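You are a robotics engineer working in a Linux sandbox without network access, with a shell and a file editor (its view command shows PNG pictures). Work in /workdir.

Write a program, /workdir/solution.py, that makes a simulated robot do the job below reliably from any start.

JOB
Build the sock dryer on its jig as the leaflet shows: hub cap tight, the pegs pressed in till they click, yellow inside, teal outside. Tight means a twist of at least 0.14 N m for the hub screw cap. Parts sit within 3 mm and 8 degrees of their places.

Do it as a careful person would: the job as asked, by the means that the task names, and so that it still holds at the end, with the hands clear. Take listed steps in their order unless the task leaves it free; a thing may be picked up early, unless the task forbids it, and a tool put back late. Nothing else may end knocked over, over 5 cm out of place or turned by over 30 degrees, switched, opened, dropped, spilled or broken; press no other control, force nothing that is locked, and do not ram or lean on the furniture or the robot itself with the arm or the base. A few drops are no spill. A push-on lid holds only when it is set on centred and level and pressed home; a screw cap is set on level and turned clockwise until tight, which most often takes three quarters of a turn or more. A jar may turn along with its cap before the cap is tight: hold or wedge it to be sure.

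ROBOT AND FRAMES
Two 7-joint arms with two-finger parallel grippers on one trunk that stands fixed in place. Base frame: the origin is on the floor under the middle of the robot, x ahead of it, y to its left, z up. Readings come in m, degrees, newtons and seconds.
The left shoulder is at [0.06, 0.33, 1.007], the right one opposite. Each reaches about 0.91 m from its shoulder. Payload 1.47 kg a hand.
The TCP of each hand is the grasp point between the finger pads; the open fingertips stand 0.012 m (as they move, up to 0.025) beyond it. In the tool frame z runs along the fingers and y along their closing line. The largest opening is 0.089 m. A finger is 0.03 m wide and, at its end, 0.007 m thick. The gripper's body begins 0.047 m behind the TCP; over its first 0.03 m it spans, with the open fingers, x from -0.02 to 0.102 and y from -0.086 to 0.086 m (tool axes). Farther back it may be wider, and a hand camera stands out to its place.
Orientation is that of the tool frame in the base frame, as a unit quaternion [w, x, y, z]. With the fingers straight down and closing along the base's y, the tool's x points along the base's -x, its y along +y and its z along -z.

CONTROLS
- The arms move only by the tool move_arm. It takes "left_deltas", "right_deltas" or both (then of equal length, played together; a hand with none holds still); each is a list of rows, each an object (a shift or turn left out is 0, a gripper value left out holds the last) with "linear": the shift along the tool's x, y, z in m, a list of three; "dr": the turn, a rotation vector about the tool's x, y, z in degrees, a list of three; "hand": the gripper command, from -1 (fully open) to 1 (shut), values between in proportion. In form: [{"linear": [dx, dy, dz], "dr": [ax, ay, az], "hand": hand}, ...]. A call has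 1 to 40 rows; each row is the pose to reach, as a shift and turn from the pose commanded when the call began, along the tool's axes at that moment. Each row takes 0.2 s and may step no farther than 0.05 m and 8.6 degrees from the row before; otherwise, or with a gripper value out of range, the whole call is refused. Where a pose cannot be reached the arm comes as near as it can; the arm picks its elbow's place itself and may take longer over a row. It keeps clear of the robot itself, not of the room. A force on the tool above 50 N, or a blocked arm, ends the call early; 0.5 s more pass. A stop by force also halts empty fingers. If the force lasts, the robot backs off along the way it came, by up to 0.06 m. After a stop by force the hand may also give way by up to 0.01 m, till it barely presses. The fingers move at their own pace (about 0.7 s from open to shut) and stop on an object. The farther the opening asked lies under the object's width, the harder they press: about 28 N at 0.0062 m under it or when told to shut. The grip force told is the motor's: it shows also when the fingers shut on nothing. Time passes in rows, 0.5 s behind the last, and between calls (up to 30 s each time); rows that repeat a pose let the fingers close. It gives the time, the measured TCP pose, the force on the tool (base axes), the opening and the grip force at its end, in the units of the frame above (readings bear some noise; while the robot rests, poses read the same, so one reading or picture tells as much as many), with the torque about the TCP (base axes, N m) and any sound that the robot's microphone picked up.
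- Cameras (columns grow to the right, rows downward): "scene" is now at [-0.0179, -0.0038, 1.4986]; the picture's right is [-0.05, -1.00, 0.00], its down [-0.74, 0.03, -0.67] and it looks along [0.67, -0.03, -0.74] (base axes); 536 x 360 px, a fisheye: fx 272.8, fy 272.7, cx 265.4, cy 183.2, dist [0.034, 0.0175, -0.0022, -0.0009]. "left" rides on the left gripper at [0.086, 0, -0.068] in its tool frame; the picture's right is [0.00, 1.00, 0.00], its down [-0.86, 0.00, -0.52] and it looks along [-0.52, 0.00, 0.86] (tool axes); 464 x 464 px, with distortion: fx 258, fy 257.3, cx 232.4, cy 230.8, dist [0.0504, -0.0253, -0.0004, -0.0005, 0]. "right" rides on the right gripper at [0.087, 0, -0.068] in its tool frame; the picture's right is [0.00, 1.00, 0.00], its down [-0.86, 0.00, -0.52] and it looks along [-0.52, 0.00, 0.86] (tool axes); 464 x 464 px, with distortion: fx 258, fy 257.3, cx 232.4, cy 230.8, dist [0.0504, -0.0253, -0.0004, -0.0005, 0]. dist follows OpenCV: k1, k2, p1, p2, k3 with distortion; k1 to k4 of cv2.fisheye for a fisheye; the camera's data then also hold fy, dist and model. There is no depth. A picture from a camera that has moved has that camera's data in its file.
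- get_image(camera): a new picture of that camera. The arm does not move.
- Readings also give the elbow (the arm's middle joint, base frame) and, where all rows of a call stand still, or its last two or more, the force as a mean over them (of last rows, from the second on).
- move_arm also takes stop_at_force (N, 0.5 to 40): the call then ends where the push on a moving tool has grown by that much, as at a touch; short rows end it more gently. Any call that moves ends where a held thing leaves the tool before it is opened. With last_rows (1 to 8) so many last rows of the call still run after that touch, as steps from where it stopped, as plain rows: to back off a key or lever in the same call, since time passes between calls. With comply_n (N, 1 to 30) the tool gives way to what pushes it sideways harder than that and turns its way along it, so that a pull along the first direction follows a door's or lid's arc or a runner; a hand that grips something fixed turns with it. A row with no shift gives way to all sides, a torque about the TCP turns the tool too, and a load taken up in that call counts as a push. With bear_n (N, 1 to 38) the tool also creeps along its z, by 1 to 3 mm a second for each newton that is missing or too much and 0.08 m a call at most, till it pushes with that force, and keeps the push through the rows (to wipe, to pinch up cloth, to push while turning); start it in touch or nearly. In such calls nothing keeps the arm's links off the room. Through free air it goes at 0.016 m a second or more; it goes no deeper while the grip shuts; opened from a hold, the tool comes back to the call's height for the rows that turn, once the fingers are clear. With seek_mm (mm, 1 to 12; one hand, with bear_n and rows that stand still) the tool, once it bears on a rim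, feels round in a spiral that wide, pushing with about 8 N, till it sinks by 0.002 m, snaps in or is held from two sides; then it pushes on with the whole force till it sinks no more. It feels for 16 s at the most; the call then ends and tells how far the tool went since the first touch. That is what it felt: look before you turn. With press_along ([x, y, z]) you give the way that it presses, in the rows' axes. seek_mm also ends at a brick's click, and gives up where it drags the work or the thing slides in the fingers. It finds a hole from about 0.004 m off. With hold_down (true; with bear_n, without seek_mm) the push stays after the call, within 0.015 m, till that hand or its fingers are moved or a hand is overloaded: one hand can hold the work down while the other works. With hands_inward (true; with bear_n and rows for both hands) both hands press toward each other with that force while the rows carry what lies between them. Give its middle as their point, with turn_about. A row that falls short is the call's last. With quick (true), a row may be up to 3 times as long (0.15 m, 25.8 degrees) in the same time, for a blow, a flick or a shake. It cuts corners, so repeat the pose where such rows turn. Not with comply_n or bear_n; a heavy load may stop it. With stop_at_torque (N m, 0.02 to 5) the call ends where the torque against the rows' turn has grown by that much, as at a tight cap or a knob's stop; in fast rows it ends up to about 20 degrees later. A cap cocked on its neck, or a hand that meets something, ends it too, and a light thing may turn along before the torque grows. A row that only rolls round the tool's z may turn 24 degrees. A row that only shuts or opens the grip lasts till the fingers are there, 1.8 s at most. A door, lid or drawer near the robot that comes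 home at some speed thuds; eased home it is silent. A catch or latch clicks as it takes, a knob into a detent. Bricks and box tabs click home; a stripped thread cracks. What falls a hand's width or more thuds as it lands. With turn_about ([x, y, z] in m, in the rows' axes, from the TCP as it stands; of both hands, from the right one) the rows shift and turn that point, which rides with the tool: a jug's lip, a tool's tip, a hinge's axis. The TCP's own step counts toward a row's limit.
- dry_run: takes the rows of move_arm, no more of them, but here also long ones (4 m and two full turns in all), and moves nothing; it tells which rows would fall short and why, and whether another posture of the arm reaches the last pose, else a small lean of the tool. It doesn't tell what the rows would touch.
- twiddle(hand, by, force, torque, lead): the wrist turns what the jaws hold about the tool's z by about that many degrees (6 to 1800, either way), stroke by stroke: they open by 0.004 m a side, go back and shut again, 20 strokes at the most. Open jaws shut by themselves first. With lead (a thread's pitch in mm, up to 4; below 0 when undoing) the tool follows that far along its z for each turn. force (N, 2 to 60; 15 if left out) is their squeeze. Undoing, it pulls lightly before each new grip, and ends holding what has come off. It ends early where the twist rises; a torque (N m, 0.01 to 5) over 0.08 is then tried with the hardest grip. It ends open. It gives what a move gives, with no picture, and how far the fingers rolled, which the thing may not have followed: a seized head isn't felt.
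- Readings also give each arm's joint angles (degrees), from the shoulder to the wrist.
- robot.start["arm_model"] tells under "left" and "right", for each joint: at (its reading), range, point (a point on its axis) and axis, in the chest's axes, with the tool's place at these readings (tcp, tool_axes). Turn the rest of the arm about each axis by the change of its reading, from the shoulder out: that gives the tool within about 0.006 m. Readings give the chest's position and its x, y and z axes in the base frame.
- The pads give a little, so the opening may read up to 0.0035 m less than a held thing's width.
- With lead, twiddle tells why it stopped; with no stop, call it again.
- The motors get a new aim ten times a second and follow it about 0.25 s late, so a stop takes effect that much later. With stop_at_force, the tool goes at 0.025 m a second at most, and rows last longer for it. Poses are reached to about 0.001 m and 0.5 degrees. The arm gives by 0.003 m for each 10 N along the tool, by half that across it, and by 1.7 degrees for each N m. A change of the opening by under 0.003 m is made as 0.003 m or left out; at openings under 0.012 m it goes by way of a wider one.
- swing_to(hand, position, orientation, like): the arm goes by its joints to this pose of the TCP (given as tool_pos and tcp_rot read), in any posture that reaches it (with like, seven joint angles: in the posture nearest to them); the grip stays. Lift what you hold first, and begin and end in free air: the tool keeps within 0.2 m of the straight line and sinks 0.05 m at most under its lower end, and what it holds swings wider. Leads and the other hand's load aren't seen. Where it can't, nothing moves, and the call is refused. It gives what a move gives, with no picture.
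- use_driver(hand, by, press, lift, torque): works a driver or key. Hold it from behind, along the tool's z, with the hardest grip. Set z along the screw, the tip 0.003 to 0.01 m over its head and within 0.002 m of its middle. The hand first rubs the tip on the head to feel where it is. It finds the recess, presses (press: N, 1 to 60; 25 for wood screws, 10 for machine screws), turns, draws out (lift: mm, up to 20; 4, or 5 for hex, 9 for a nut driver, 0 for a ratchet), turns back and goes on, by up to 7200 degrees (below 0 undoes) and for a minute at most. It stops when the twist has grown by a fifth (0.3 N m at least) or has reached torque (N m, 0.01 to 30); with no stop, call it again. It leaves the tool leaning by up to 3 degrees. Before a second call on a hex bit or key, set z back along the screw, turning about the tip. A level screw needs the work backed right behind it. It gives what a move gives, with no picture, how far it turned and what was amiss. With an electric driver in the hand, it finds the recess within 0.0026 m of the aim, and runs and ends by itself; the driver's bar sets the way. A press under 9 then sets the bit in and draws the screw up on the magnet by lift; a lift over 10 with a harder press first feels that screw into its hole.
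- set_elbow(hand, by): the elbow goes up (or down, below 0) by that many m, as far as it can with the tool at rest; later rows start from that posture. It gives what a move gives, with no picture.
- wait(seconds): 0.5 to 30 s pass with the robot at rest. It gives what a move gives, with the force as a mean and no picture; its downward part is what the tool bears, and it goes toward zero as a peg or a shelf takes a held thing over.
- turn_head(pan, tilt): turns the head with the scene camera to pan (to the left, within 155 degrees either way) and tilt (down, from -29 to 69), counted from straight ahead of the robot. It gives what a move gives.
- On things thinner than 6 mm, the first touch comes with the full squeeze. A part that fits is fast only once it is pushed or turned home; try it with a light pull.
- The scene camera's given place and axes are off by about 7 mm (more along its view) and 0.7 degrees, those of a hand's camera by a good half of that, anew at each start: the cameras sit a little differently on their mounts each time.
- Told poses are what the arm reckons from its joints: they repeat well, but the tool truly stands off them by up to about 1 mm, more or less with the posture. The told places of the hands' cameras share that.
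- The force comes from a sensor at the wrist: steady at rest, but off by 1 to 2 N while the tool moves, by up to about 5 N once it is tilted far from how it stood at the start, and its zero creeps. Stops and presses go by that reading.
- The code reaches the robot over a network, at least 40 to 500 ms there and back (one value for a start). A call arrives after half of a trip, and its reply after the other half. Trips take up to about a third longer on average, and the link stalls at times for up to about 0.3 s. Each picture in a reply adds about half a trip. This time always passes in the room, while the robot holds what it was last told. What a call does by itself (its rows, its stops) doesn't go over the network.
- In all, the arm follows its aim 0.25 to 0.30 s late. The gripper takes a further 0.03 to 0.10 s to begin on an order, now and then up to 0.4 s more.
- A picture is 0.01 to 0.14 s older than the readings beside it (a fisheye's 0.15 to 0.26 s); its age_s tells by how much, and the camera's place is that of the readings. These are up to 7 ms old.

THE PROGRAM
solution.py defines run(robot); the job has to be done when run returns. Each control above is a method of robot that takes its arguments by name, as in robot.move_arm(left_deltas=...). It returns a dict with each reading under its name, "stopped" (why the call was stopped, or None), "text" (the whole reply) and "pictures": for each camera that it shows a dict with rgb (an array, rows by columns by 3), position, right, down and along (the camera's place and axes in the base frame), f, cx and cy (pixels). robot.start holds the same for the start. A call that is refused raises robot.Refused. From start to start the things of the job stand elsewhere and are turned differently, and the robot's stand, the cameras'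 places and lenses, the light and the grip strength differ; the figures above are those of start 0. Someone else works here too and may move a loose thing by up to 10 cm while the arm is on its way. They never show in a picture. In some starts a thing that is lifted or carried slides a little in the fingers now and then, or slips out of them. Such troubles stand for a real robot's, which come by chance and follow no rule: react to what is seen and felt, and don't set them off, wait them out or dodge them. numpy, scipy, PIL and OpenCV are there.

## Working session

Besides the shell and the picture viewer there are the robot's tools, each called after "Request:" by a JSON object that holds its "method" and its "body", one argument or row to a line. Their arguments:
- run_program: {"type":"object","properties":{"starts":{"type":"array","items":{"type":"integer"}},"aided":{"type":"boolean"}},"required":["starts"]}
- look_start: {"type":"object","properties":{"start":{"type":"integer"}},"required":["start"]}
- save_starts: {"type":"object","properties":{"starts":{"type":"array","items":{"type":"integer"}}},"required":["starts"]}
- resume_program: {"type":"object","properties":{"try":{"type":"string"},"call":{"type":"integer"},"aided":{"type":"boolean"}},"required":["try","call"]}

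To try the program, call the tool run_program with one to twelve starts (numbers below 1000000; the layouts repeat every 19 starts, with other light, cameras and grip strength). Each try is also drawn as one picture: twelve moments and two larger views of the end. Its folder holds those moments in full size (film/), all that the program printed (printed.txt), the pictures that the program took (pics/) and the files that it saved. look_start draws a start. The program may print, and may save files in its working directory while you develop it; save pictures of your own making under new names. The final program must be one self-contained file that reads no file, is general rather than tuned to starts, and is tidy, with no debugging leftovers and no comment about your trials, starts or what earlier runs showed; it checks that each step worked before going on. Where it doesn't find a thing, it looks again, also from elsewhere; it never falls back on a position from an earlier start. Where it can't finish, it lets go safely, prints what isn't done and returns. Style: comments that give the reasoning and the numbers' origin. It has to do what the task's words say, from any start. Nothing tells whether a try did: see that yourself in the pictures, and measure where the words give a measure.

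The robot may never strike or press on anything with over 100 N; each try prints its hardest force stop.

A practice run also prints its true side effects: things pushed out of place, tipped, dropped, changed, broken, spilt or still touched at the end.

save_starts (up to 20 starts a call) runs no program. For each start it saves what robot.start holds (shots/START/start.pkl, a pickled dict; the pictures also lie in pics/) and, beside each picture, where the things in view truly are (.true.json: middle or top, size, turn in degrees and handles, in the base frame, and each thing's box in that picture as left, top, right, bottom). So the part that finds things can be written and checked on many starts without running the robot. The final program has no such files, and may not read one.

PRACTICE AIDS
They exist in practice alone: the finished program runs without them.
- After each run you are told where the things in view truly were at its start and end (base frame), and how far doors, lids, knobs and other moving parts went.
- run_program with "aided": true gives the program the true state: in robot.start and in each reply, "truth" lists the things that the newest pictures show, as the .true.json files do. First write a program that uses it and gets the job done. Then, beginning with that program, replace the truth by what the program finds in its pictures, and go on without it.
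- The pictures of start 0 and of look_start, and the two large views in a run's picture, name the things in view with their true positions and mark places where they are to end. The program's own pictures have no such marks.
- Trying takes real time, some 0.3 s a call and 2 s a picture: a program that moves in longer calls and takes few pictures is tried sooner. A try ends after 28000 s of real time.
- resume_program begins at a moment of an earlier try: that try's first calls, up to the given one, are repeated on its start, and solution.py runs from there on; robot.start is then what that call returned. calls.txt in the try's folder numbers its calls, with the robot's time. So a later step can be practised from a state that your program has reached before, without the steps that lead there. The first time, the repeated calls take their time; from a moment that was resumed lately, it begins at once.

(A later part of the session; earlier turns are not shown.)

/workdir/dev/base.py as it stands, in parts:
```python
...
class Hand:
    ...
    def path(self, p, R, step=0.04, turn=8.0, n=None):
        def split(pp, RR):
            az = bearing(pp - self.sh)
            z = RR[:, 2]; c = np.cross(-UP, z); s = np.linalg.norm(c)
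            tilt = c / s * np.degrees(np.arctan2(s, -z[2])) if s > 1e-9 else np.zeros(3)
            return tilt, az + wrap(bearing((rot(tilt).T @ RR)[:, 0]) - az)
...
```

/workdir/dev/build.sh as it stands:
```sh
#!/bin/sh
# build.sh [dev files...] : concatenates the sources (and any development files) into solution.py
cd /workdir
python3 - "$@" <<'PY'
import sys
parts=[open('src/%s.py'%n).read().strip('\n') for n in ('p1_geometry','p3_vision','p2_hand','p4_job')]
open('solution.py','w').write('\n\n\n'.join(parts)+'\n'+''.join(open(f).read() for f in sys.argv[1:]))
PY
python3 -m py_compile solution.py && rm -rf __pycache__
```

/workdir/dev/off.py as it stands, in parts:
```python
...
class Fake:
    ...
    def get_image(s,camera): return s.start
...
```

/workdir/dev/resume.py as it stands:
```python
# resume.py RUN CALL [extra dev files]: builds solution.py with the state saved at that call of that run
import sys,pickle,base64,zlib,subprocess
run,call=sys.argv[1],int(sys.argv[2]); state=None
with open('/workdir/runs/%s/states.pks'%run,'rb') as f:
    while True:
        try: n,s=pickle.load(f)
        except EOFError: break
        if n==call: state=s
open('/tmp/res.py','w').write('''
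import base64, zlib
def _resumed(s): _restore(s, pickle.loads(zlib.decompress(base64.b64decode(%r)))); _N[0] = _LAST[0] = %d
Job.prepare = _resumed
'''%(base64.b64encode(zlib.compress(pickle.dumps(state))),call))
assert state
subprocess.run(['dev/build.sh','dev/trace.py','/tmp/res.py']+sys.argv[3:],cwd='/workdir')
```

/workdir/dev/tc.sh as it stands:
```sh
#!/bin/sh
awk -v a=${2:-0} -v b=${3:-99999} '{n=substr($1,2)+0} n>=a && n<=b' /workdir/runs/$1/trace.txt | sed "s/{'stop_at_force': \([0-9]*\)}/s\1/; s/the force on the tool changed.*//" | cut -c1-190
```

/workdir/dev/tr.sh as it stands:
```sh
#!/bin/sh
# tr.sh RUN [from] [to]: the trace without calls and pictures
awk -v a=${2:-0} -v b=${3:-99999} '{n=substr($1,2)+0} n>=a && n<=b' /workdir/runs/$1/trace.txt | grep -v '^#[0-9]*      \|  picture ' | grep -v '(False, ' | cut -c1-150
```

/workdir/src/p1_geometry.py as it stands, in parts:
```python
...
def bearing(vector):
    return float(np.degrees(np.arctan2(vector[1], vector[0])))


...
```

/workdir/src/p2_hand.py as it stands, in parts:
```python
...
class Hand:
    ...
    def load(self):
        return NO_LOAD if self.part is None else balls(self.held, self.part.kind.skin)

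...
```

View /workdir/runs/030_start59/film.png

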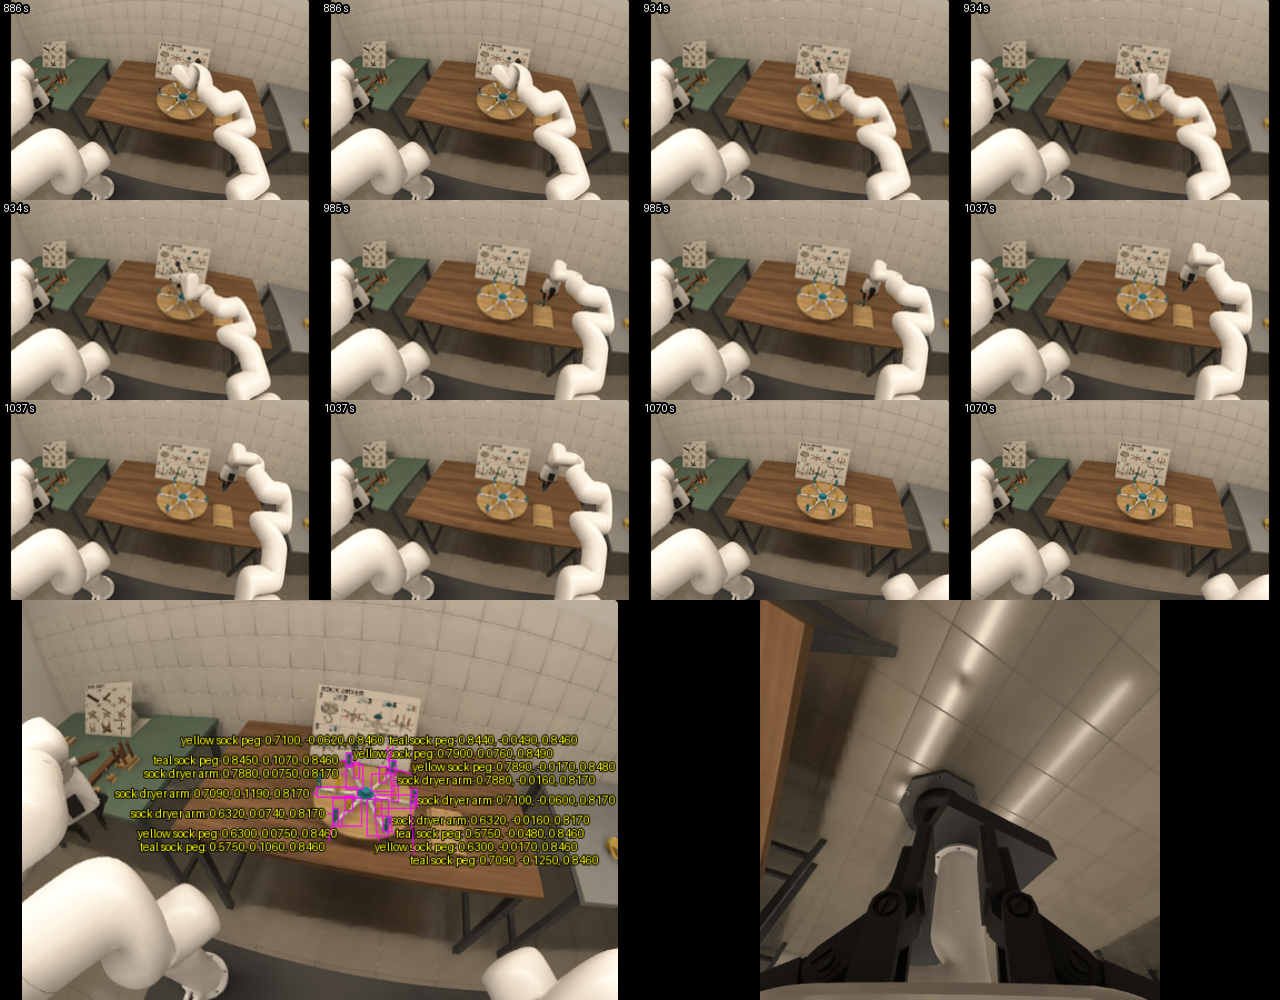

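```bash
cd /workdir && dev/tc.sh 028_start59 399 410 | grep -v picture; dev/tc.sh 028_start59 434 442 | grep -v picture;  grep -c 'heard' runs/028_start*/trace.txt; grep -h 'heard' runs/028_start*/trace.txt | sed "s/.*heard/heard/" | sort | uniq -c; grep STATE runs/028_start59/trace.txt | cut -c1-50 | sed -n 8,20p
```

```text
#399      move_ r 3 s6 [783.9 -12.  898.4] F [0.1 0.3 0.2] Tz -0.01 w 0.0118 
#400      move_ r 11 s4 [783.7 -12.  888.4] F [0.1 0.3 0. ] Tz -0.02 w 0.0118 ['stopped in row 9 (right hand): 
#401      move_ r 6 s4 [783.5 -11.5 887.7] F [0.4 0.4 0.5] Tz -0.03 w 0.0118 ['stopped in row 5 (right hand): 
#401 touch -> 5.5
#402      move_ r 1  [783.7 -11.7 887.7] F [-0.7  0.5  3.5] Tz -0.01 w 0.0118 
#403      move_ r 1  [784.5 -11.6 887.5] F [ 0.  -0.3  6. ] Tz 0.02 w 0.0118 
#404      move_ r 1  [784.  -11.5 886.9] F [0.9 0.2 7.8] Tz -0.02 w 0.0118 
#405      move_ r 1  [784.1 -11.5 886.4] F [0.8 0.1 9.6] Tz 0.0 w 0.0118 
#406      move_ r 1  [783.7 -11.5 881.9] F [1.8 0.5 8.7] Tz -0.01 w 0.0118 ['heard: snap']
#406 press -> (True, 'dz -0.3', array([1.8, 0.5, 8.7]))
#407      move_ r 2  [783.9 -13.8 881.8] F [0.1 0.4 1.1] Tz -0.05 w 0.0118 
#408      move_ r 2  [783.9 -13.8 881.7] F [0.1 0.2 0. ] Tz -0.02 w 0.0241 
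#409      move_ r 3 s6 [784.  -14.6 895.7] F [ 0.4  0.  -0.1] Tz -0.02 w 0.0241 
#410      move_ r 2  [784.4 -15.6 921.8] F [0.4 0.2 0.2] Tz -0.04 w 0.0241 
#410 fit_one STATE 410 yellow peg t=670
#410 plan -> ('yellow peg', 'right', '[ 603.9 -228.1  799.5]/0.6', 'slot 30', 'yaw 1', 'lean', 36, 0)
#434      move_ r 1  [787.3  74.9 886.1] F [-2.3 -0.6 11.5] Tz 0.02 w 0.0118 
#435      move_ r 1  [787.5  74.6 885.8] F [-1.4 -0.6 13.2] Tz 0.02 w 0.0118 
#436      move_ r 1  [787.6  74.5 885.4] F [-2.1 -0.8 14.7] Tz 0.03 w 0.0118 
#437      move_ r 1  [787.1  74.8 884.8] F [-2.6 -1.1 16.8] Tz 0.0 w 0.0118 
#438      move_ r 1  [787.9  74.9 880.6] F [ 0.7  0.9 16.7] Tz 0.03 w 0.0118 ['heard: snap']
#438 press -> (True, 'dz -0.4', array([ 0.7,  0.9, 16.7]))
#439      move_ r 2  [787.4  73.9 880.7] F [0.  0.7 1. ] Tz -0.02 w 0.0118 
#440      move_ r 2  [787.4  73.9 880.7] F [0.4 0.3 0.2] Tz 0.0 w 0.0241 
#441      move_ r 3 s6 [787.2  73.4 894.1] F [0.3 0.3 0.1] Tz 0.0 w 0.0241 
#442      move_ r 2  [787.6  73.1 920.3] F [0.3 0.2 0.2] Tz 0.01 w 0.0241 
#442 fit_one STATE 442 yellow peg t=708
#442 plan -> ('yellow peg', 'right', '[ 657.9 -312.5  799.7]/-0.3', 'slot -90', 'yaw -0', 'lean', 9, 180)
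runs/028_start57/trace.txt:12
runs/028_start58/trace.txt:12
runs/028_start59/trace.txt:8
runs/028_start60/trace.txt:12
runs/028_start61/trace.txt:12
runs/028_start62/trace.txt:12
runs/028_start63/trace.txt:11
runs/028_start64/trace.txt:12
      1 heard: snap', 'stopped in row 1 (right hand): the force on the tool passed its limit at 50 N (the readings are from after the']
     90 heard: snap']
#218 fit_one STATE 217 arm t=329
#232 fit_one STATE 231 arm t=349
#254 fit_one STATE 253 cap t=379
#275 tighten STATE 275  t=409
#348 fit_one STATE 348 yellow peg t=591
#381 fit_one STATE 381 yellow peg t=633
#410 fit_one STATE 410 yellow peg t=670
#442 fit_one STATE 442 yellow peg t=708
#470 fit_one STATE 470 yellow peg t=740
#500 fit_one STATE 500 yellow peg t=774
#530 fit_one STATE 530 teal peg t=808
#563 fit_one STATE 563 teal peg t=849
#594 fit_one STATE 594 teal peg t=890
```

```bash
cd /workdir && cat > dev/e16.py <<'E'

_SEEN = {}
def _truth(robot, tag):
    for cam in ('scene', 'right'):
        for t in robot.get_image(camera=cam).get('truth') or []:
            m = t.get('middle') or t.get('top')
            if 'peg' in t['name'] and 0.83 < m[2] < 0.856:
                key = (t['name'][:4], round(bearing(np.array(m) - [0.71, 0.03, 0]) / 30) * 30)
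                if key not in _SEEN or abs(_SEEN[key] - m[2]) > 0.0009: print(_N[0], tag, key, m); _SEEN[key] = m[2]
def _spy(cls, name):
    f = getattr(cls, name)
    def g(s, *a, **k):
        _truth(s.link.robot, 'before ' + name); r = f(s, *a, **k); _truth(s.link.robot, 'after ' + name); return r
    setattr(cls, name, g)
_spy(Job, 'let_go'); _spy(Hand, 'press'); _spy(Job, 'lower')
E
python3 -c "
import json;d=json.load(open('shots/0/pics/000_scene.true.json')) if __import__('os').path.exists('shots/0/pics/000_scene.true.json') else None;print(str(d)[:400])"; python3 dev/resume.py 028_start59 410 dev/e16.py
```

```text
{'time_s': 0.0, 'things': [{'name': 'sock dryer arm', 'centre': [0.555, 0.327, 0.739], 'size': [0.148, 0.017, 0.018], 'yaw': 78.0, 'tilt': 0, 'foot_top_z': [0.73, 0.748], 'box': [147, 208, 184, 218]}, {'name': 'sock dryer arm', 'centre': [0.614, 0.26, 0.739], 'size': [0.148, 0.017, 0.018], 'yaw': 85.0, 'tilt': 0, 'foot_top_z': [0.73, 0.748], 'box': [166, 198, 204, 204]}, {'name': 'sock dryer arm',
```

```bash
cd /workdir && sed -i "s/m = t.get('middle') or t.get('top')/m = t['centre']/; s/print(_N\[0\], tag, key, m)/print(_N[0], tag, key, m, t['tilt'])/" dev/e16.py && python3 dev/resume.py 028_start59 410 dev/e16.py
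```

```text
(no output)
```

Request:
{"method": "resume_program", "body": {
  "try": "028_start59",
  "call": 410,
  "aided": true
}}

```text
start 59: the program ran to its end; ended at 1278 s after 492 calls; force stops 0; side effects: sd teal0 is still touched; picture: runs/031_start59/film.png
truly, at the start (base frame, m): sock dryer arm middle [0.505, 0.311, 0.739], turned 87.0 degrees; sock dryer arm middle [0.603, 0.309, 0.739], turned 93.0 degrees; sock dryer arm middle [0.652, 0.323, 0.739], turned 101.0 degrees; sock dryer arm middle [0.721, 0.262, 0.739], turned 79.0 degrees; sock dryer arm middle [0.776, 0.325, 0.739], turned 85.0 degrees; sock dryer arm middle [0.871, 0.314, 0.739], turned 52.0 degrees; yellow sock peg middle [0.604, -0.228, 0.767], turned 0.0 degrees; teal sock peg middle [0.712, -0.228, 0.767], turned 0.0 degrees; yellow sock peg middle [0.604, -0.27, 0.767], turned 0.0 degrees; teal sock peg middle [0.712, -0.27, 0.767], turned 0.0 degrees; yellow sock peg middle [0.604, -0.312, 0.767], turned 0.0 degrees; teal sock peg middle [0.712, -0.312, 0.767], turned 0.0 degrees; yellow sock peg middle [0.658, -0.228, 0.767], turned 0.0 degrees; teal sock peg middle [0.766, -0.228, 0.767], turned 0.0 degrees; yellow sock peg middle [0.658, -0.27, 0.767], turned 0.0 degrees; teal sock peg middle [0.766, -0.27, 0.767], turned 0.0 degrees
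truly, at the end (base frame, m): sock dryer arm middle [0.795, 0.043, 0.824], turned 17.0 degrees; sock dryer arm middle [0.777, -0.044, 0.824], turned -41.0 degrees; sock dryer arm middle [0.64, 0.072, 0.824], turned 141.0 degrees; sock dryer arm middle [0.723, 0.104, 0.824], turned 82.0 degrees; sock dryer arm middle [0.625, -0.016, 0.824], turned -160.0 degrees; yellow sock peg middle [0.798, 0.044, 0.853], turned 17.0 degrees; teal sock peg middle [0.775, 0.125, 0.891], turned 30.0 degrees; teal sock peg middle [0.827, -0.088, 0.85], turned -42.0 degrees; yellow sock peg middle [0.723, 0.108, 0.853], turned 81.0 degrees; teal sock peg middle [0.732, 0.17, 0.85], turned 82.0 degrees; yellow sock peg middle [0.638, 0.075, 0.853], turned -38.0 degrees; sock dryer leaflet middle [1.08, 0.078, 0.863], turned -92.0 degrees
424 before lower ('yell', -30) [0.79, -0.016, 0.848] 1
424 before lower ('yell', 90) [0.709, 0.122, 0.846] 0
428 after lower ('yell', 30) [0.789, 0.077, 0.853] 0
435 after press ('yell', 30) [0.79, 0.077, 0.845] 0
436 before let_go ('yell', 30) [0.789, 0.075, 0.846] 1
457 after lower ('yell', -90) [0.71, -0.062, 0.852] 1
462 after press ('yell', -90) [0.711, -0.062, 0.845] 0
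463 before let_go ('yell', -90) [0.709, -0.063, 0.846] 0
484 after lower ('yell', 150) [0.63, 0.077, 0.853] 0
490 after press ('yell', 150) [0.631, 0.078, 0.846] 0
490 after press ('yell', 150) [0.631, 0.078, 0.845] 0
491 before let_go ('yell', 150) [0.629, 0.076, 0.846] 0
513 after lower ('yell', -150) [0.63, -0.015, 0.853] 1
520 after press ('yell', -150) [0.631, -0.015, 0.845] 0
521 before let_go ('yell', -150) [0.63, -0.016, 0.846] 1
545 after lower ('teal', 90) [0.709, 0.185, 0.852] 0
550 after press ('teal', 90) [0.71, 0.186, 0.845] 0
551 before let_go ('teal', 90) [0.71, 0.183, 0.846] 1
574 after lower ('teal', -30) [0.845, -0.046, 0.852] 0
574 before press ('teal', -30) [0.845, -0.046, 0.853] 0
579 after press ('teal', -30) [0.846, -0.046, 0.845] 0
580 before let_go ('teal', -30) [0.843, -0.048, 0.846] 0
603 after lower ('teal', 30) [0.843, 0.108, 0.853] 0
611 after press ('teal', 30) [0.844, 0.109, 0.849] 1
Looking again, as the teal peg did not click.
Looking again, as the right hand fell short.
628 before let_go ('yell', 0) [0.798, 0.044, 0.853] 3
628 before let_go ('yell', -60) [0.78, -0.046, 0.855] 3
628 before let_go ('teal', -60) [0.827, -0.088, 0.85] 3
628 before let_go ('yell', 90) [0.723, 0.108, 0.853] 3
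628 before let_go ('teal', 90) [0.732, 0.17, 0.85] 3
628 before let_go ('yell', -150) [0.622, -0.017, 0.853] 2
628 before let_go ('yell', 150) [0.638, 0.075, 0.853] 2
628 before let_go ('yell', -90) [0.697, -0.077, 0.853] 2
Looking again, as the arm in the hub is not seen well.
Looking again, as the arm in the hub is not seen well.
Looking again, as the arm in the hub is not seen well.
Giving up, as the arm in the hub is not seen well.
```

```bash
cd /workdir && dev/tc.sh 031_start59 596 616 | grep -v picture | cut -c1-170; echo; dev/tr.sh 031_start59 | grep 'press ->\|ease'
```

```text
#596      swing r 0  [764.3 118.4 993.3] F [0.2 0.4 0.3] Tz -0.01 w 0.0118 
#597      move_ r 3  [764.1 118.9 928.5] F [0.1 0.4 0. ] Tz -0.03 w 0.0118 
#599 hold [0. 0. 0.] [0. 0. 0.]
#599   fit [-0.5 -0.   0.2  0.   0.   0.6] 0.83 0.38
#599 fit_seated_arm -> [-0.5 -0.   0.2]/0.6
#600      move_ r 3  [832.  100.5 911.5] F [0.3 0.7 0.1] Tz -0.04 w 0.0118 
#601      move_ r 3 s6 [832.  101.  900.1] F [0.1 0.7 0.5] Tz -0.05 w 0.0118 
#602      move_ r 11 s4 [832.  101.2 891.1] F [0.4 0.8 0.8] Tz -0.05 w 0.0118 ['stopped in row 9 (right hand): 
#603      move_ r 6 s4 [832.5 101.3 891. ] F [0.1 1.1 1. ] Tz -0.09 w 0.0118 ['stopped in row 5 (right hand): 
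#603 touch -> 7.7
#604      move_ r 5 {'bear_n': 5} [831.8 101.2 890.9] F [-0.8  0.   4.4] Tz -0.04 w 0.0118 
#605      move_ r 5 {'bear_n': 8} [832.9 101.4 890.2] F [-0.7 -0.1  7. ] Tz -0.03 w 0.0118 
#606      move_ r 5 {'bear_n': 11} [833.1 101.6 888.6] F [-1.6 -0.5 10.3] Tz -0.03 w 0.0118 
#607      move_ r 5 {'bear_n': 14} [833.3 101.6 888.1] F [-0.6 -0.5 13.3] Tz -0.04 w 0.0118 
#608      move_ r 5 {'bear_n': 17} [832.8 101.5 887.7] F [-0.6 -0.7 15.8] Tz -0.04 w 0.0118 
#609      move_ r 5 {'bear_n': 20} [832.3 101.7 887.2] F [ 0.   0.6 18.8] Tz -0.02 w 0.0118 
#610      move_ r 5 {'bear_n': 23} [832.9 102.  886.5] F [ 0.6  0.8 22.6] Tz -0.04 w 0.0118 
#611      move_ r 5 {'bear_n': 26} [833.5 102.2 886.5] F [0.5 0.4 2.6] Tz -0.03 w 0.0118 ['stopped in row 5 (right hand): the arm was blocked; the commanded pose is now t
#611 press -> (False, 'dz 3.2', array([0.5, 0.4, 2.6]))
#612      move_ r 14 {'bear_n': 1} [832.4 100.7 886.6] F [0.2 0.8 2.2] Tz -0.06 w 0.0118 
#612 ease -> (array([ 0.4, -0.5,  3.3]), array([ 0.3, -0.1, -0.1]), array([0.2, 0.8, 2.2]))
#612 fit_one TROUBLE the teal peg did not click
#613      move_ r 7 s6 [831.2 100.8 914.3] F [-2.2 -0.6 -1.9] Tz -0.06 w 0.0118 
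#614      move_ r 1 s6 [831.7 100.7 915.3] F [-4.  -1.5 -2.9] Tz -0.06 w 0.0118 
#615      move_ r 1  [830.  100.3 930.1] F [-5.  -2.7 -5.1] Tz -0.02 w 0.0118 
#616      move_ r 1  [830.3  99.9 931.4] F [-9.5 -4.8 -6.8] Tz -0.05 w 0.0118 
#616 put_back TROUBLE the right hand fell short

#435 press -> (True, 'dz -0.8', array([-4. , -1.3, 21.5]))
#436 ease -> (array([-0.5, -0.1, -0.5]), array([-0.1,  0.3,  0.4]), array([0.2, 0.3, 0.3]))
#462 press -> (True, 'dz -0.3', array([-0.9, -0.2, 15.1]))
#463 ease -> (array([-0.8, -0.7, -0.1]), array([0.1, 0.2, 0.4]), array([0.3, 0.6, 0.6]))
#490 press -> (True, 'dz -0.4', array([-1. , -0.1, 17.7]))
#491 ease -> (array([-0.2,  0.4, -0.2]), array([ 0.3,  0. , -0.1]), array([0.1, 0.2, 0.5]))
#520 press -> (True, 'dz -1.0', array([-3.2, -0.1, 22.4]))
#521 ease -> (array([-0.5,  0. , -0.2]), array([-0.3, -0.1,  0.1]), array([0.2, 0.5, 0.8]))
#550 press -> (True, 'dz -0.3', array([ 0.3,  1.2, 12.8]))
#551 ease -> (array([-0.3, -0.1, -0.2]), array([-0.3, -0. ,  0.3]), array([0. , 0.9, 1.3]))
#579 press -> (True, 'dz -0.5', array([ 0.5,  0.9, 15.2]))
#580 ease -> (array([-0.2, -0. , -0.1]), array([ 0. ,  0. , -0.3]), array([ 0.3,  0.5, -0.2]))
#612 ease -> (array([ 0.4, -0.5,  3.3]), array([ 0.3, -0.1, -0.1]), array([0.2, 0.8, 2.2]))
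```

```bash
cd /workdir; grep -n '^ *40[5-9]\b\|^ *410\b' runs/028_start59/calls.txt | cut -c1-600; head -3 runs/028_start59/calls.txt | cut -c1-200
```

```text
405:405 664.3 s move_arm
406:406 665.1 s move_arm
407:407 666.2 s move_arm
408:408 667.4 s move_arm
409:409 668.6 s move_arm
410:410 669.6 s move_arm
1 0.1 s get_image
2 0.2 s get_image
3 4.1 s swing_to
```

```bash
cd /workdir && cat > solution.py <<'E'
def run(robot):
    def tr(tag):
        for cam in ('scene', 'right'):
            for t in robot.get_image(camera=cam).get('truth') or []:
                c = t['centre']
                if 'yellow' in t['name'] and 0.83 < c[2] < 0.856 and c[1] < 0.05: print(tag, cam, c, t['tilt'], t['foot_top_z'])
    def rd(r): print(r['right_tool_pos'], r['right_contact_force'], r['right_opening'], [l for l in r['text'].split('\n') if 'heard' in l or 'stopped' in l])
    tr('start')
    rd(robot.move_arm(right_deltas=[{'hand': 0.459}] * 2)); tr('open')
    rd(robot.wait(seconds=2)); tr('wait')
    rd(robot.move_arm(right_deltas=[{'linear': [0.0033 * i, 0, -0.0033 * i]} for i in (1, 2, 3)], stop_at_force=6)); tr('up')
    rd(robot.move_arm(right_deltas=[{'linear': [0.009 * i, 0, -0.009 * i]} for i in (1, 2)])); tr('up2')
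    rd(robot.move_arm(right_deltas=[{'linear': [0.018 * i, 0, -0.018 * i]} for i in (1, 2)])); tr('up3')
    raise SystemExit
E
```

```text
(no output)
```

Request:
{"method": "resume_program", "body": {
  "try": "028_start59",
  "call": 407,
  "aided": true
}}

```text
start 59: the program ran to its end; ended at 664 s after 17 calls; force stops 0; side effects: none; picture: runs/032_start59/film.png
truly, at the start (base frame, m): sock dryer arm middle [0.505, 0.311, 0.739], turned 87.0 degrees; sock dryer arm middle [0.603, 0.309, 0.739], turned 93.0 degrees; sock dryer arm middle [0.652, 0.323, 0.739], turned 101.0 degrees; sock dryer arm middle [0.721, 0.262, 0.739], turned 79.0 degrees; sock dryer arm middle [0.776, 0.325, 0.739], turned 85.0 degrees; sock dryer arm middle [0.871, 0.314, 0.739], turned 52.0 degrees; yellow sock peg middle [0.604, -0.228, 0.767], turned 0.0 degrees; teal sock peg middle [0.712, -0.228, 0.767], turned 0.0 degrees; yellow sock peg middle [0.604, -0.27, 0.767], turned 0.0 degrees; teal sock peg middle [0.712, -0.27, 0.767], turned 0.0 degrees; yellow sock peg middle [0.604, -0.312, 0.767], turned 0.0 degrees; teal sock peg middle [0.712, -0.312, 0.767], turned 0.0 degrees; yellow sock peg middle [0.658, -0.228, 0.767], turned 0.0 degrees; teal sock peg middle [0.766, -0.228, 0.767], turned 0.0 degrees; yellow sock peg middle [0.658, -0.27, 0.767], turned 0.0 degrees; teal sock peg middle [0.766, -0.27, 0.767], turned 0.0 degrees
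truly, at the end (base frame, m): sock dryer arm middle [0.71, -0.059, 0.817], turned -89.0 degrees; sock dryer arm middle [0.787, 0.075, 0.817], turned 30.0 degrees; sock dryer arm middle [0.788, -0.015, 0.817], turned -29.0 degrees; sock dryer arm middle [0.632, 0.075, 0.817], turned 150.0 degrees; sock dryer arm middle [0.709, 0.12, 0.817], turned 90.0 degrees; sock dryer arm middle [0.632, -0.015, 0.817], turned -150.0 degrees; yellow sock peg middle [0.604, -0.228, 0.767], turned 0.0 degrees; teal sock peg middle [0.712, -0.228, 0.767], turned 0.0 degrees; yellow sock peg middle [0.79, -0.016, 0.848], turned -30.0 degrees; teal sock peg middle [0.712, -0.27, 0.767], turned 0.0 degrees; teal sock peg middle [0.712, -0.312, 0.767], turned 0.0 degrees; yellow sock peg middle [0.658, -0.228, 0.767], turned 0.0 degrees; teal sock peg middle [0.766, -0.228, 0.767], turned 0.0 degrees; yellow sock peg middle [0.658, -0.27, 0.767], turned 0.0 degrees; teal sock peg middle [0.766, -0.27, 0.767], turned 0.0 degrees; yellow sock peg middle [0.658, -0.312, 0.767], turned 0.0 degrees
start scene [0.79, -0.016, 0.848] 1 [0.815, 0.88]
start right [0.79, -0.016, 0.848] 1 [0.815, 0.88]
[0.784, -0.014, 0.8817] [-0.1, 0.0, 0.0] 0.0241 []
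open scene [0.79, -0.016, 0.848] 1 [0.815, 0.88]
open right [0.79, -0.016, 0.848] 1 [0.815, 0.88]
[0.784, -0.014, 0.8819] [0.0, 0.0, -0.1] 0.0241 []
wait scene [0.79, -0.016, 0.848] 1 [0.815, 0.88]
wait right [0.79, -0.016, 0.848] 1 [0.815, 0.88]
[0.7838, -0.0134, 0.896] [0.2, 0.0, -0.1] 0.0241 []
up scene [0.79, -0.016, 0.848] 1 [0.815, 0.88]
up right [0.79, -0.016, 0.848] 1 [0.815, 0.88]
[0.7838, -0.014, 0.9215] [0.3, 0.2, 0.1] 0.0241 []
up2 scene [0.79, -0.016, 0.848] 1 [0.815, 0.88]
up2 right [0.79, -0.016, 0.848] 1 [0.815, 0.88]
[0.7833, -0.0138, 0.9726] [0.2, 0.2, 0.2] 0.0241 []
up3 scene [0.79, -0.016, 0.848] 1 [0.815, 0.88]
up3 right [0.79, -0.016, 0.848] 1 [0.815, 0.88]
```

```bash
cd /workdir && cat > solution.py <<'E'
def run(robot):
    def tr(tag):
        for t in robot.get_image(camera='right').get('truth') or []:
            c = t['centre']
            if 'yellow' in t['name'] and 0.83 < c[2] < 0.856 and c[1] < 0.05: print(tag, c, t['tilt'], t['foot_top_z'])
    def rd(r): print(r['right_tool_pos'], r['right_contact_force'], r['right_opening'], [l for l in r['text'].split('\n') if 'heard' in l or 'stopped' in l])
    tr('start')
    for i in range(5):
        rd(robot.move_arm(right_deltas=[{'linear': [-0.00212, 0, 0.00212]}])); tr('deeper')
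    raise SystemExit
E
dev/tr.sh 028_start59 348 600 | grep touch
```

```text
#368 touch -> 6.9
#401 touch -> 5.5
#429 touch -> 7.4
#460 touch -> 6.9
#489 touch -> 7.1
#519 touch -> 7.0
#551 touch -> 6.5
#583 touch -> 7.1
```

Request:
{"method": "resume_program", "body": {
  "try": "028_start59",
  "call": 405,
  "aided": true
}}

```text
start 59: the program ran to its end; ended at 659 s after 11 calls; force stops 0; side effects: sd yellow1 is still touched; picture: runs/033_start59/film.png
truly, at the start (base frame, m): sock dryer arm middle [0.505, 0.311, 0.739], turned 87.0 degrees; sock dryer arm middle [0.603, 0.309, 0.739], turned 93.0 degrees; sock dryer arm middle [0.652, 0.323, 0.739], turned 101.0 degrees; sock dryer arm middle [0.721, 0.262, 0.739], turned 79.0 degrees; sock dryer arm middle [0.776, 0.325, 0.739], turned 85.0 degrees; sock dryer arm middle [0.871, 0.314, 0.739], turned 52.0 degrees; yellow sock peg middle [0.604, -0.228, 0.767], turned 0.0 degrees; teal sock peg middle [0.712, -0.228, 0.767], turned 0.0 degrees; yellow sock peg middle [0.604, -0.27, 0.767], turned 0.0 degrees; teal sock peg middle [0.712, -0.27, 0.767], turned 0.0 degrees; yellow sock peg middle [0.604, -0.312, 0.767], turned 0.0 degrees; teal sock peg middle [0.712, -0.312, 0.767], turned 0.0 degrees; yellow sock peg middle [0.658, -0.228, 0.767], turned 0.0 degrees; teal sock peg middle [0.766, -0.228, 0.767], turned 0.0 degrees; yellow sock peg middle [0.658, -0.27, 0.767], turned 0.0 degrees; teal sock peg middle [0.766, -0.27, 0.767], turned 0.0 degrees
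truly, at the end (base frame, m): sock dryer arm middle [0.71, -0.059, 0.817], turned -89.0 degrees; sock dryer arm middle [0.787, 0.075, 0.817], turned 30.0 degrees; sock dryer arm middle [0.789, -0.013, 0.817], turned -29.0 degrees; sock dryer arm middle [0.632, 0.075, 0.817], turned 150.0 degrees; sock dryer arm middle [0.709, 0.12, 0.817], turned 90.0 degrees; sock dryer arm middle [0.632, -0.015, 0.817], turned -150.0 degrees; yellow sock peg middle [0.604, -0.228, 0.767], turned 0.0 degrees; teal sock peg middle [0.712, -0.228, 0.767], turned 0.0 degrees; yellow sock peg middle [0.79, -0.014, 0.845], turned -29.0 degrees; teal sock peg middle [0.712, -0.27, 0.767], turned 0.0 degrees; yellow sock peg middle [0.658, -0.228, 0.767], turned 0.0 degrees; teal sock peg middle [0.766, -0.228, 0.767], turned 0.0 degrees; yellow sock peg middle [0.658, -0.27, 0.767], turned 0.0 degrees; teal sock peg middle [0.766, -0.27, 0.767], turned 0.0 degrees; yellow sock peg middle [0.658, -0.312, 0.767], turned 0.0 degrees; teal sock peg middle [0.766, -0.312, 0.767], turned 0.0 degrees
start [0.79, -0.014, 0.85] 1 [0.817, 0.882]
[0.7841, -0.0113, 0.8854] [-0.3, -0.9, 11.8] 0.0118 []
deeper [0.79, -0.014, 0.849] 1 [0.817, 0.882]
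[0.7843, -0.0113, 0.8816] [0.4, 0.4, 11.7] 0.0118 ['heard: snap']
deeper [0.79, -0.014, 0.846] 0 [0.813, 0.878]
[0.7843, -0.0111, 0.8816] [-1.5, -1.2, 14.4] 0.0118 []
deeper [0.79, -0.014, 0.845] 0 [0.813, 0.878]
[0.7844, -0.0111, 0.8815] [-2.8, -1.0, 17.2] 0.0118 []
deeper [0.79, -0.014, 0.845] 0 [0.813, 0.878]
[0.7843, -0.0112, 0.8815] [-2.0, -0.8, 19.8] 0.0118 []
deeper [0.79, -0.014, 0.845] 0 [0.813, 0.878]
```

```bash
cd /workdir; cat > solution.py <<'E'
import numpy as np
from scipy.spatial.transform import Rotation
def run(robot):
    last = [robot.start]
    def rd(tag, r): last[0] = r; print(tag, r['time_s'], r['right_tool_pos'], r['right_contact_force'], [l[:200] for l in r['text'].split('\n') if 'heard' in l or 'stopped' in l])
    R = Rotation.from_quat(np.roll(robot.start['right_tcp_rot'], -1)).as_matrix(); d = R.T @ [0, 0, -1]
    def go(*mm, **k): rd(str(mm) + str(k), robot.move_arm(right_deltas=[{'linear': (d * m / 1000).tolist()} for m in mm], **k))
    rd('start', robot.start)
    go(12)
    go(0, 0)
    go(45)
    go(0, 0)
    go(50, 55)
    go(0, 0)
    go(*[0] * 15, bear_n=38, press_along=d.tolist())
    go(0, 0)
    go(*[0] * 15, bear_n=2, press_along=d.tolist())
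    raise SystemExit
E
grep -n "^6[01][0-9] " runs/031_start59/calls.txt | head -0; python3 - <<'E'
L=[l.split() for l in open('/workdir/runs/031_start59/calls.txt')]
m=[l for l in L if len(l)>3 and l[3]!='get_image']
print(len(L)); 
import re
# count trace calls: find the index of the blocked call by time order
T=[l for l in open('/workdir/runs/031_start59/trace.txt')]
print([ (l[0],l[1],l[3]) for l in L[690:730]])
E
```

```text
901
[('691', '966.2', 'get_image'), ('692', '966.3', 'get_image'), ('693', '969.8', 'move_arm'), ('694', '971.8', 'move_arm'), ('695', '972.6', 'move_arm'), ('696', '973.7', 'move_arm'), ('697', '974.5', 'move_arm'), ('698', '977.0', 'swing_to'), ('699', '978.7', 'move_arm'), ('700', '980.1', 'move_arm'), ('701', '982.5', 'move_arm'), ('702', '983.8', 'move_arm'), ('703', '985.0', 'move_arm'), ('704', '986.0', 'move_arm'), ('705', '987.6', 'move_arm'), ('706', '988.9', 'move_arm'), ('707', '990.1', 'move_arm'), ('708', '991.1', 'move_arm'), ('709', '993.7', 'move_arm'), ('710', '993.7', 'get_image'), ('711', '993.9', 'get_image'), ('712', '995.1', 'move_arm'), ('713', '996.3', 'move_arm'), ('714', '997.3', 'move_arm'), ('715', '997.4', 'get_image'), ('716', '997.5', 'get_image'), ('717', '999.2', 'move_arm'), ('718', '1000.0', 'move_arm'), ('719', '1002.1', 'swing_to'), ('720', '1003.1', 'wait'), ('721', '1003.2', 'get_image'), ('722', '1007.8', 'swing_to'), ('723', '1008.9', 'wait'), ('724', '1009.0', 'get_image'), ('725', '1012.7', 'swing_to'), ('726', '1013.8', 'wait'), ('727', '1013.8', 'get_image'), ('728', '1018.8', 'swing_to'), ('729', '1021.0', 'move_arm'), ('730', '1023.3', 'swing_to')]
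```

```bash
cd /workdir && sed -n '668,694p' runs/031_start59/calls.txt | tr '\n' ';'
```

```text
668 939.6 s move_arm;669 942.5 s swing_to;670 944.5 s move_arm;671 945.6 s wait;672 945.6 s get_image;673 945.8 s get_image;674 945.9 s get_image;675 947.3 s move_arm;676 948.5 s move_arm;677 950.8 s move_arm;678 952.3 s move_arm;679 952.4 s get_image;680 952.5 s get_image;681 952.6 s get_image;682 952.7 s get_image;683 954.4 s move_arm;684 956.0 s move_arm;685 957.6 s move_arm;686 959.2 s move_arm;687 960.8 s move_arm;688 962.4 s move_arm;689 964.0 s move_arm;690 966.2 s move_arm;691 966.2 s get_image;692 966.3 s get_image;693 969.8 s move_arm;694 971.8 s move_arm;
```

Request:
{"method": "resume_program", "body": {
  "try": "031_start59",
  "call": 689
}}

```text
start 59: the program ran to its end; ended at 973 s after 9 calls; force stops 0; side effects: sd teal0 is still touched; picture: runs/034_start59/film.png
truly, at the start (base frame, m): sock dryer arm middle [0.505, 0.311, 0.739], turned 87.0 degrees; sock dryer arm middle [0.603, 0.309, 0.739], turned 93.0 degrees; sock dryer arm middle [0.652, 0.323, 0.739], turned 101.0 degrees; sock dryer arm middle [0.721, 0.262, 0.739], turned 79.0 degrees; sock dryer arm middle [0.776, 0.325, 0.739], turned 85.0 degrees; sock dryer arm middle [0.871, 0.314, 0.739], turned 52.0 degrees; yellow sock peg middle [0.604, -0.228, 0.767], turned 0.0 degrees; teal sock peg middle [0.712, -0.228, 0.767], turned 0.0 degrees; yellow sock peg middle [0.604, -0.27, 0.767], turned 0.0 degrees; teal sock peg middle [0.712, -0.27, 0.767], turned 0.0 degrees; yellow sock peg middle [0.604, -0.312, 0.767], turned 0.0 degrees; teal sock peg middle [0.712, -0.312, 0.767], turned 0.0 degrees; yellow sock peg middle [0.658, -0.228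, 0.767], turned 0.0 degrees; teal sock peg middle [0.766, -0.228, 0.767], turned 0.0 degrees; yellow sock peg middle [0.658, -0.27, 0.767], turned 0.0 degrees; teal sock peg middle [0.766, -0.27, 0.767], turned 0.0 degrees
truly, at the end (base frame, m): sock dryer arm middle [0.786, 0.074, 0.819], turned 30.0 degrees; sock dryer arm middle [0.631, 0.074, 0.818], turned 150.0 degrees; sock dryer arm middle [0.709, 0.119, 0.818], turned 90.0 degrees; sock dryer arm middle [0.632, -0.016, 0.818], turned -150.0 degrees; teal sock peg middle [0.846, 0.109, 0.846], turned 30.0 degrees; yellow sock peg middle [0.708, 0.122, 0.847], turned 89.0 degrees; teal sock peg middle [0.709, 0.185, 0.849], turned 90.0 degrees; yellow sock peg middle [0.629, 0.075, 0.847], turned -30.0 degrees; hub screw cap middle [0.708, 0.029, 0.838], turned -63.0 degrees; sock dryer hub middle [0.709, 0.03, 0.792], turned -90.0 degrees; sock dryer leaflet middle [1.08, 0.078, 0.863], turned -92.0 degrees
start 960.6 [0.8329, 0.1025, 0.8867] [0.3, 0.3, 22.0] []
(12,){} 961.9 [0.8343, 0.1027, 0.8822] [-1.0, 0.3, 2.5] ['heard: snap', 'stopped in row 1 (right hand): the arm was blocked; the commanded pose is now the measured one']
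(0, 0){} 962.9 [0.8342, 0.1028, 0.8822] [0.3, 1.0, 2.9] []
(45,){} 964.2 [0.8399, 0.1057, 0.8802] [-4.7, -2.3, 3.9] ['stopped in row 1 (right hand): the arm was blocked; the commanded pose is now the measured one']
(0, 0){} 965.3 [0.84, 0.1057, 0.8803] [-4.0, -1.8, 3.8] []
(50, 55){} 966.1 [0.8421, 0.107, 0.8791] [-8.5, -3.9, 20.4] []
(0, 0){} 967.1 [0.8421, 0.107, 0.8791] [-8.1, -3.6, 20.1] []
(0, 0, 0, 0, 0, 0, 0, 0, 0, 0, 0, 0, 0, 0, 0){'bear_n': 38, 'press_along': [-0.8424797499076134, -0.0016879238536600116, 0.5387253677976087]} 968.1 [0.843, 0.1071, 0.8787] [-9.7, -4.5, 25.0] []
(0, 0){} 969.1 [0.8431, 0.1071, 0.8787] [-8.8, -4.0, 24.8] []
(0, 0, 0, 0, 0, 0, 0, 0, 0, 0, 0, 0, 0, 0, 0){'bear_n': 2, 'press_along': [-0.8424797499076134, -0.0016879238536600116, 0.5387253677976087]} 972.8 [0.8379, 0.1045, 0.8795] [5.1, 3.5, 2.3] []
```

```bash
cd /workdir && cat > solution.py <<'E'
import numpy as np
from scipy.spatial.transform import Rotation
def run(robot):
    def rd(tag, r): print(tag, r['time_s'], r['right_tool_pos'], r['right_contact_force'], [l[:260] for l in r['text'].split('\n') if not l.startswith(('left', 'right_', 'chest', 'head', 'time', 'stops so', 'right joi'))])
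    R = Rotation.from_quat(np.roll(robot.start['right_tcp_rot'], -1)).as_matrix(); d = R.T @ [0, 0, -1]
    def go(*mm, **k): rd(str(mm[:3]) + str(k)[:22], robot.move_arm(right_deltas=[{'linear': (d * m / 1000).tolist()} for m in mm], **k))
    go(12)
    go(10, 20, 30)
    go(25, stop_at_force=10)
    go(10, 20, 30)
    go(35, stop_at_force=15)
    go(*[0] * 15, bear_n=36, press_along=d.tolist())
    go(*[0] * 15, bear_n=36, press_along=d.tolist())
    go(*[0] * 15, bear_n=2, press_along=d.tolist())
    raise SystemExit
E
```

```text
(no output)
```

Request:
{"method": "resume_program", "body": {
  "try": "031_start59",
  "call": 689
}}

```text
start 59: the program ran to its end; ended at 973 s after 8 calls; force stops 0; side effects: sd teal0 is still touched; picture: runs/035_start59/film.png
truly, at the start (base frame, m): sock dryer arm middle [0.505, 0.311, 0.739], turned 87.0 degrees; sock dryer arm middle [0.603, 0.309, 0.739], turned 93.0 degrees; sock dryer arm middle [0.652, 0.323, 0.739], turned 101.0 degrees; sock dryer arm middle [0.721, 0.262, 0.739], turned 79.0 degrees; sock dryer arm middle [0.776, 0.325, 0.739], turned 85.0 degrees; sock dryer arm middle [0.871, 0.314, 0.739], turned 52.0 degrees; yellow sock peg middle [0.604, -0.228, 0.767], turned 0.0 degrees; teal sock peg middle [0.712, -0.228, 0.767], turned 0.0 degrees; yellow sock peg middle [0.604, -0.27, 0.767], turned 0.0 degrees; teal sock peg middle [0.712, -0.27, 0.767], turned 0.0 degrees; yellow sock peg middle [0.604, -0.312, 0.767], turned 0.0 degrees; teal sock peg middle [0.712, -0.312, 0.767], turned 0.0 degrees; yellow sock peg middle [0.658, -0.228, 0.767], turned 0.0 degrees; teal sock peg middle [0.766, -0.228, 0.767], turned 0.0 degrees; yellow sock peg middle [0.658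, -0.27, 0.767], turned 0.0 degrees; teal sock peg middle [0.766, -0.27, 0.767], turned 0.0 degrees
truly, at the end (base frame, m): sock dryer arm middle [0.79, 0.077, 0.818], turned 30.0 degrees; sock dryer arm middle [0.633, 0.076, 0.818], turned 151.0 degrees; sock dryer arm middle [0.71, 0.121, 0.818], turned 91.0 degrees; sock dryer arm middle [0.634, -0.014, 0.818], turned -149.0 degrees; teal sock peg middle [0.851, 0.112, 0.846], turned 30.0 degrees; yellow sock peg middle [0.71, 0.124, 0.846], turned 90.0 degrees; teal sock peg middle [0.71, 0.187, 0.849], turned 90.0 degrees; teal sock peg middle [0.766, -0.228, 0.767], turned 0.0 degrees; yellow sock peg middle [0.631, 0.078, 0.846], turned -28.0 degrees; sock dryer leaflet middle [1.08, 0.078, 0.863], turned -92.0 degrees
(12,){} 961.9 [0.8343, 0.1027, 0.8822] [-1.0, 0.3, 2.5] ['heard: snap', 'stopped in row 1 (right hand): the arm was blocked; the commanded pose is now the measured one']
(10, 20, 30){} 963.1 [0.8366, 0.1043, 0.8813] [-7.3, -3.2, 23.5] []
(25,){'stop_at_force': 10} 964.8 [0.8404, 0.1061, 0.8799] [-1.3, -0.2, 2.3] ["stopped in row 1 (right hand): the force on the tool changed by as much as was asked; the commanded pose now lies on the row's line, as far along as the tool got"]
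(10, 20, 30){} 966.0 [0.8427, 0.1071, 0.8791] [-8.7, -4.0, 16.3] ['right hand out of reach, approached as far as the arm can: row 3 (row 3: the arm is stretched; short by 0.01 m and 0.0 degrees)']
(35,){'stop_at_force': 15} 967.0 [0.8429, 0.1071, 0.8787] [-9.8, -4.3, 23.6] ['right hand out of reach, approached as far as the arm can: row 1 (row 1: the arm is stretched; short by 0.024 m and 0.0 degrees)']
(0, 0, 0){'bear_n': 36, 'press_ 968.6 [0.8434, 0.1073, 0.8788] [-11.6, -5.4, 4.3] ['right hand out of reach, approached as far as the arm can: row 2 (row 2: the arm is stretched; short by 0.0 m and 0.0 degrees)', 'stopped in row 3 (right hand): the arm was blocked; the commanded pose is now the measured one']
(0, 0, 0){'bear_n': 36, 'press_ 969.4 [0.8434, 0.1073, 0.8788] [-11.7, -5.9, 7.4] ['right hand out of reach, approached as far as the arm can: row 1 (row 1: the arm is stretched; short by 0.0 m and 0.0 degrees)']
(0, 0, 0){'bear_n': 2, 'press_a 973.0 [0.8424, 0.1068, 0.8789] [-2.2, -0.8, 1.9] []
```

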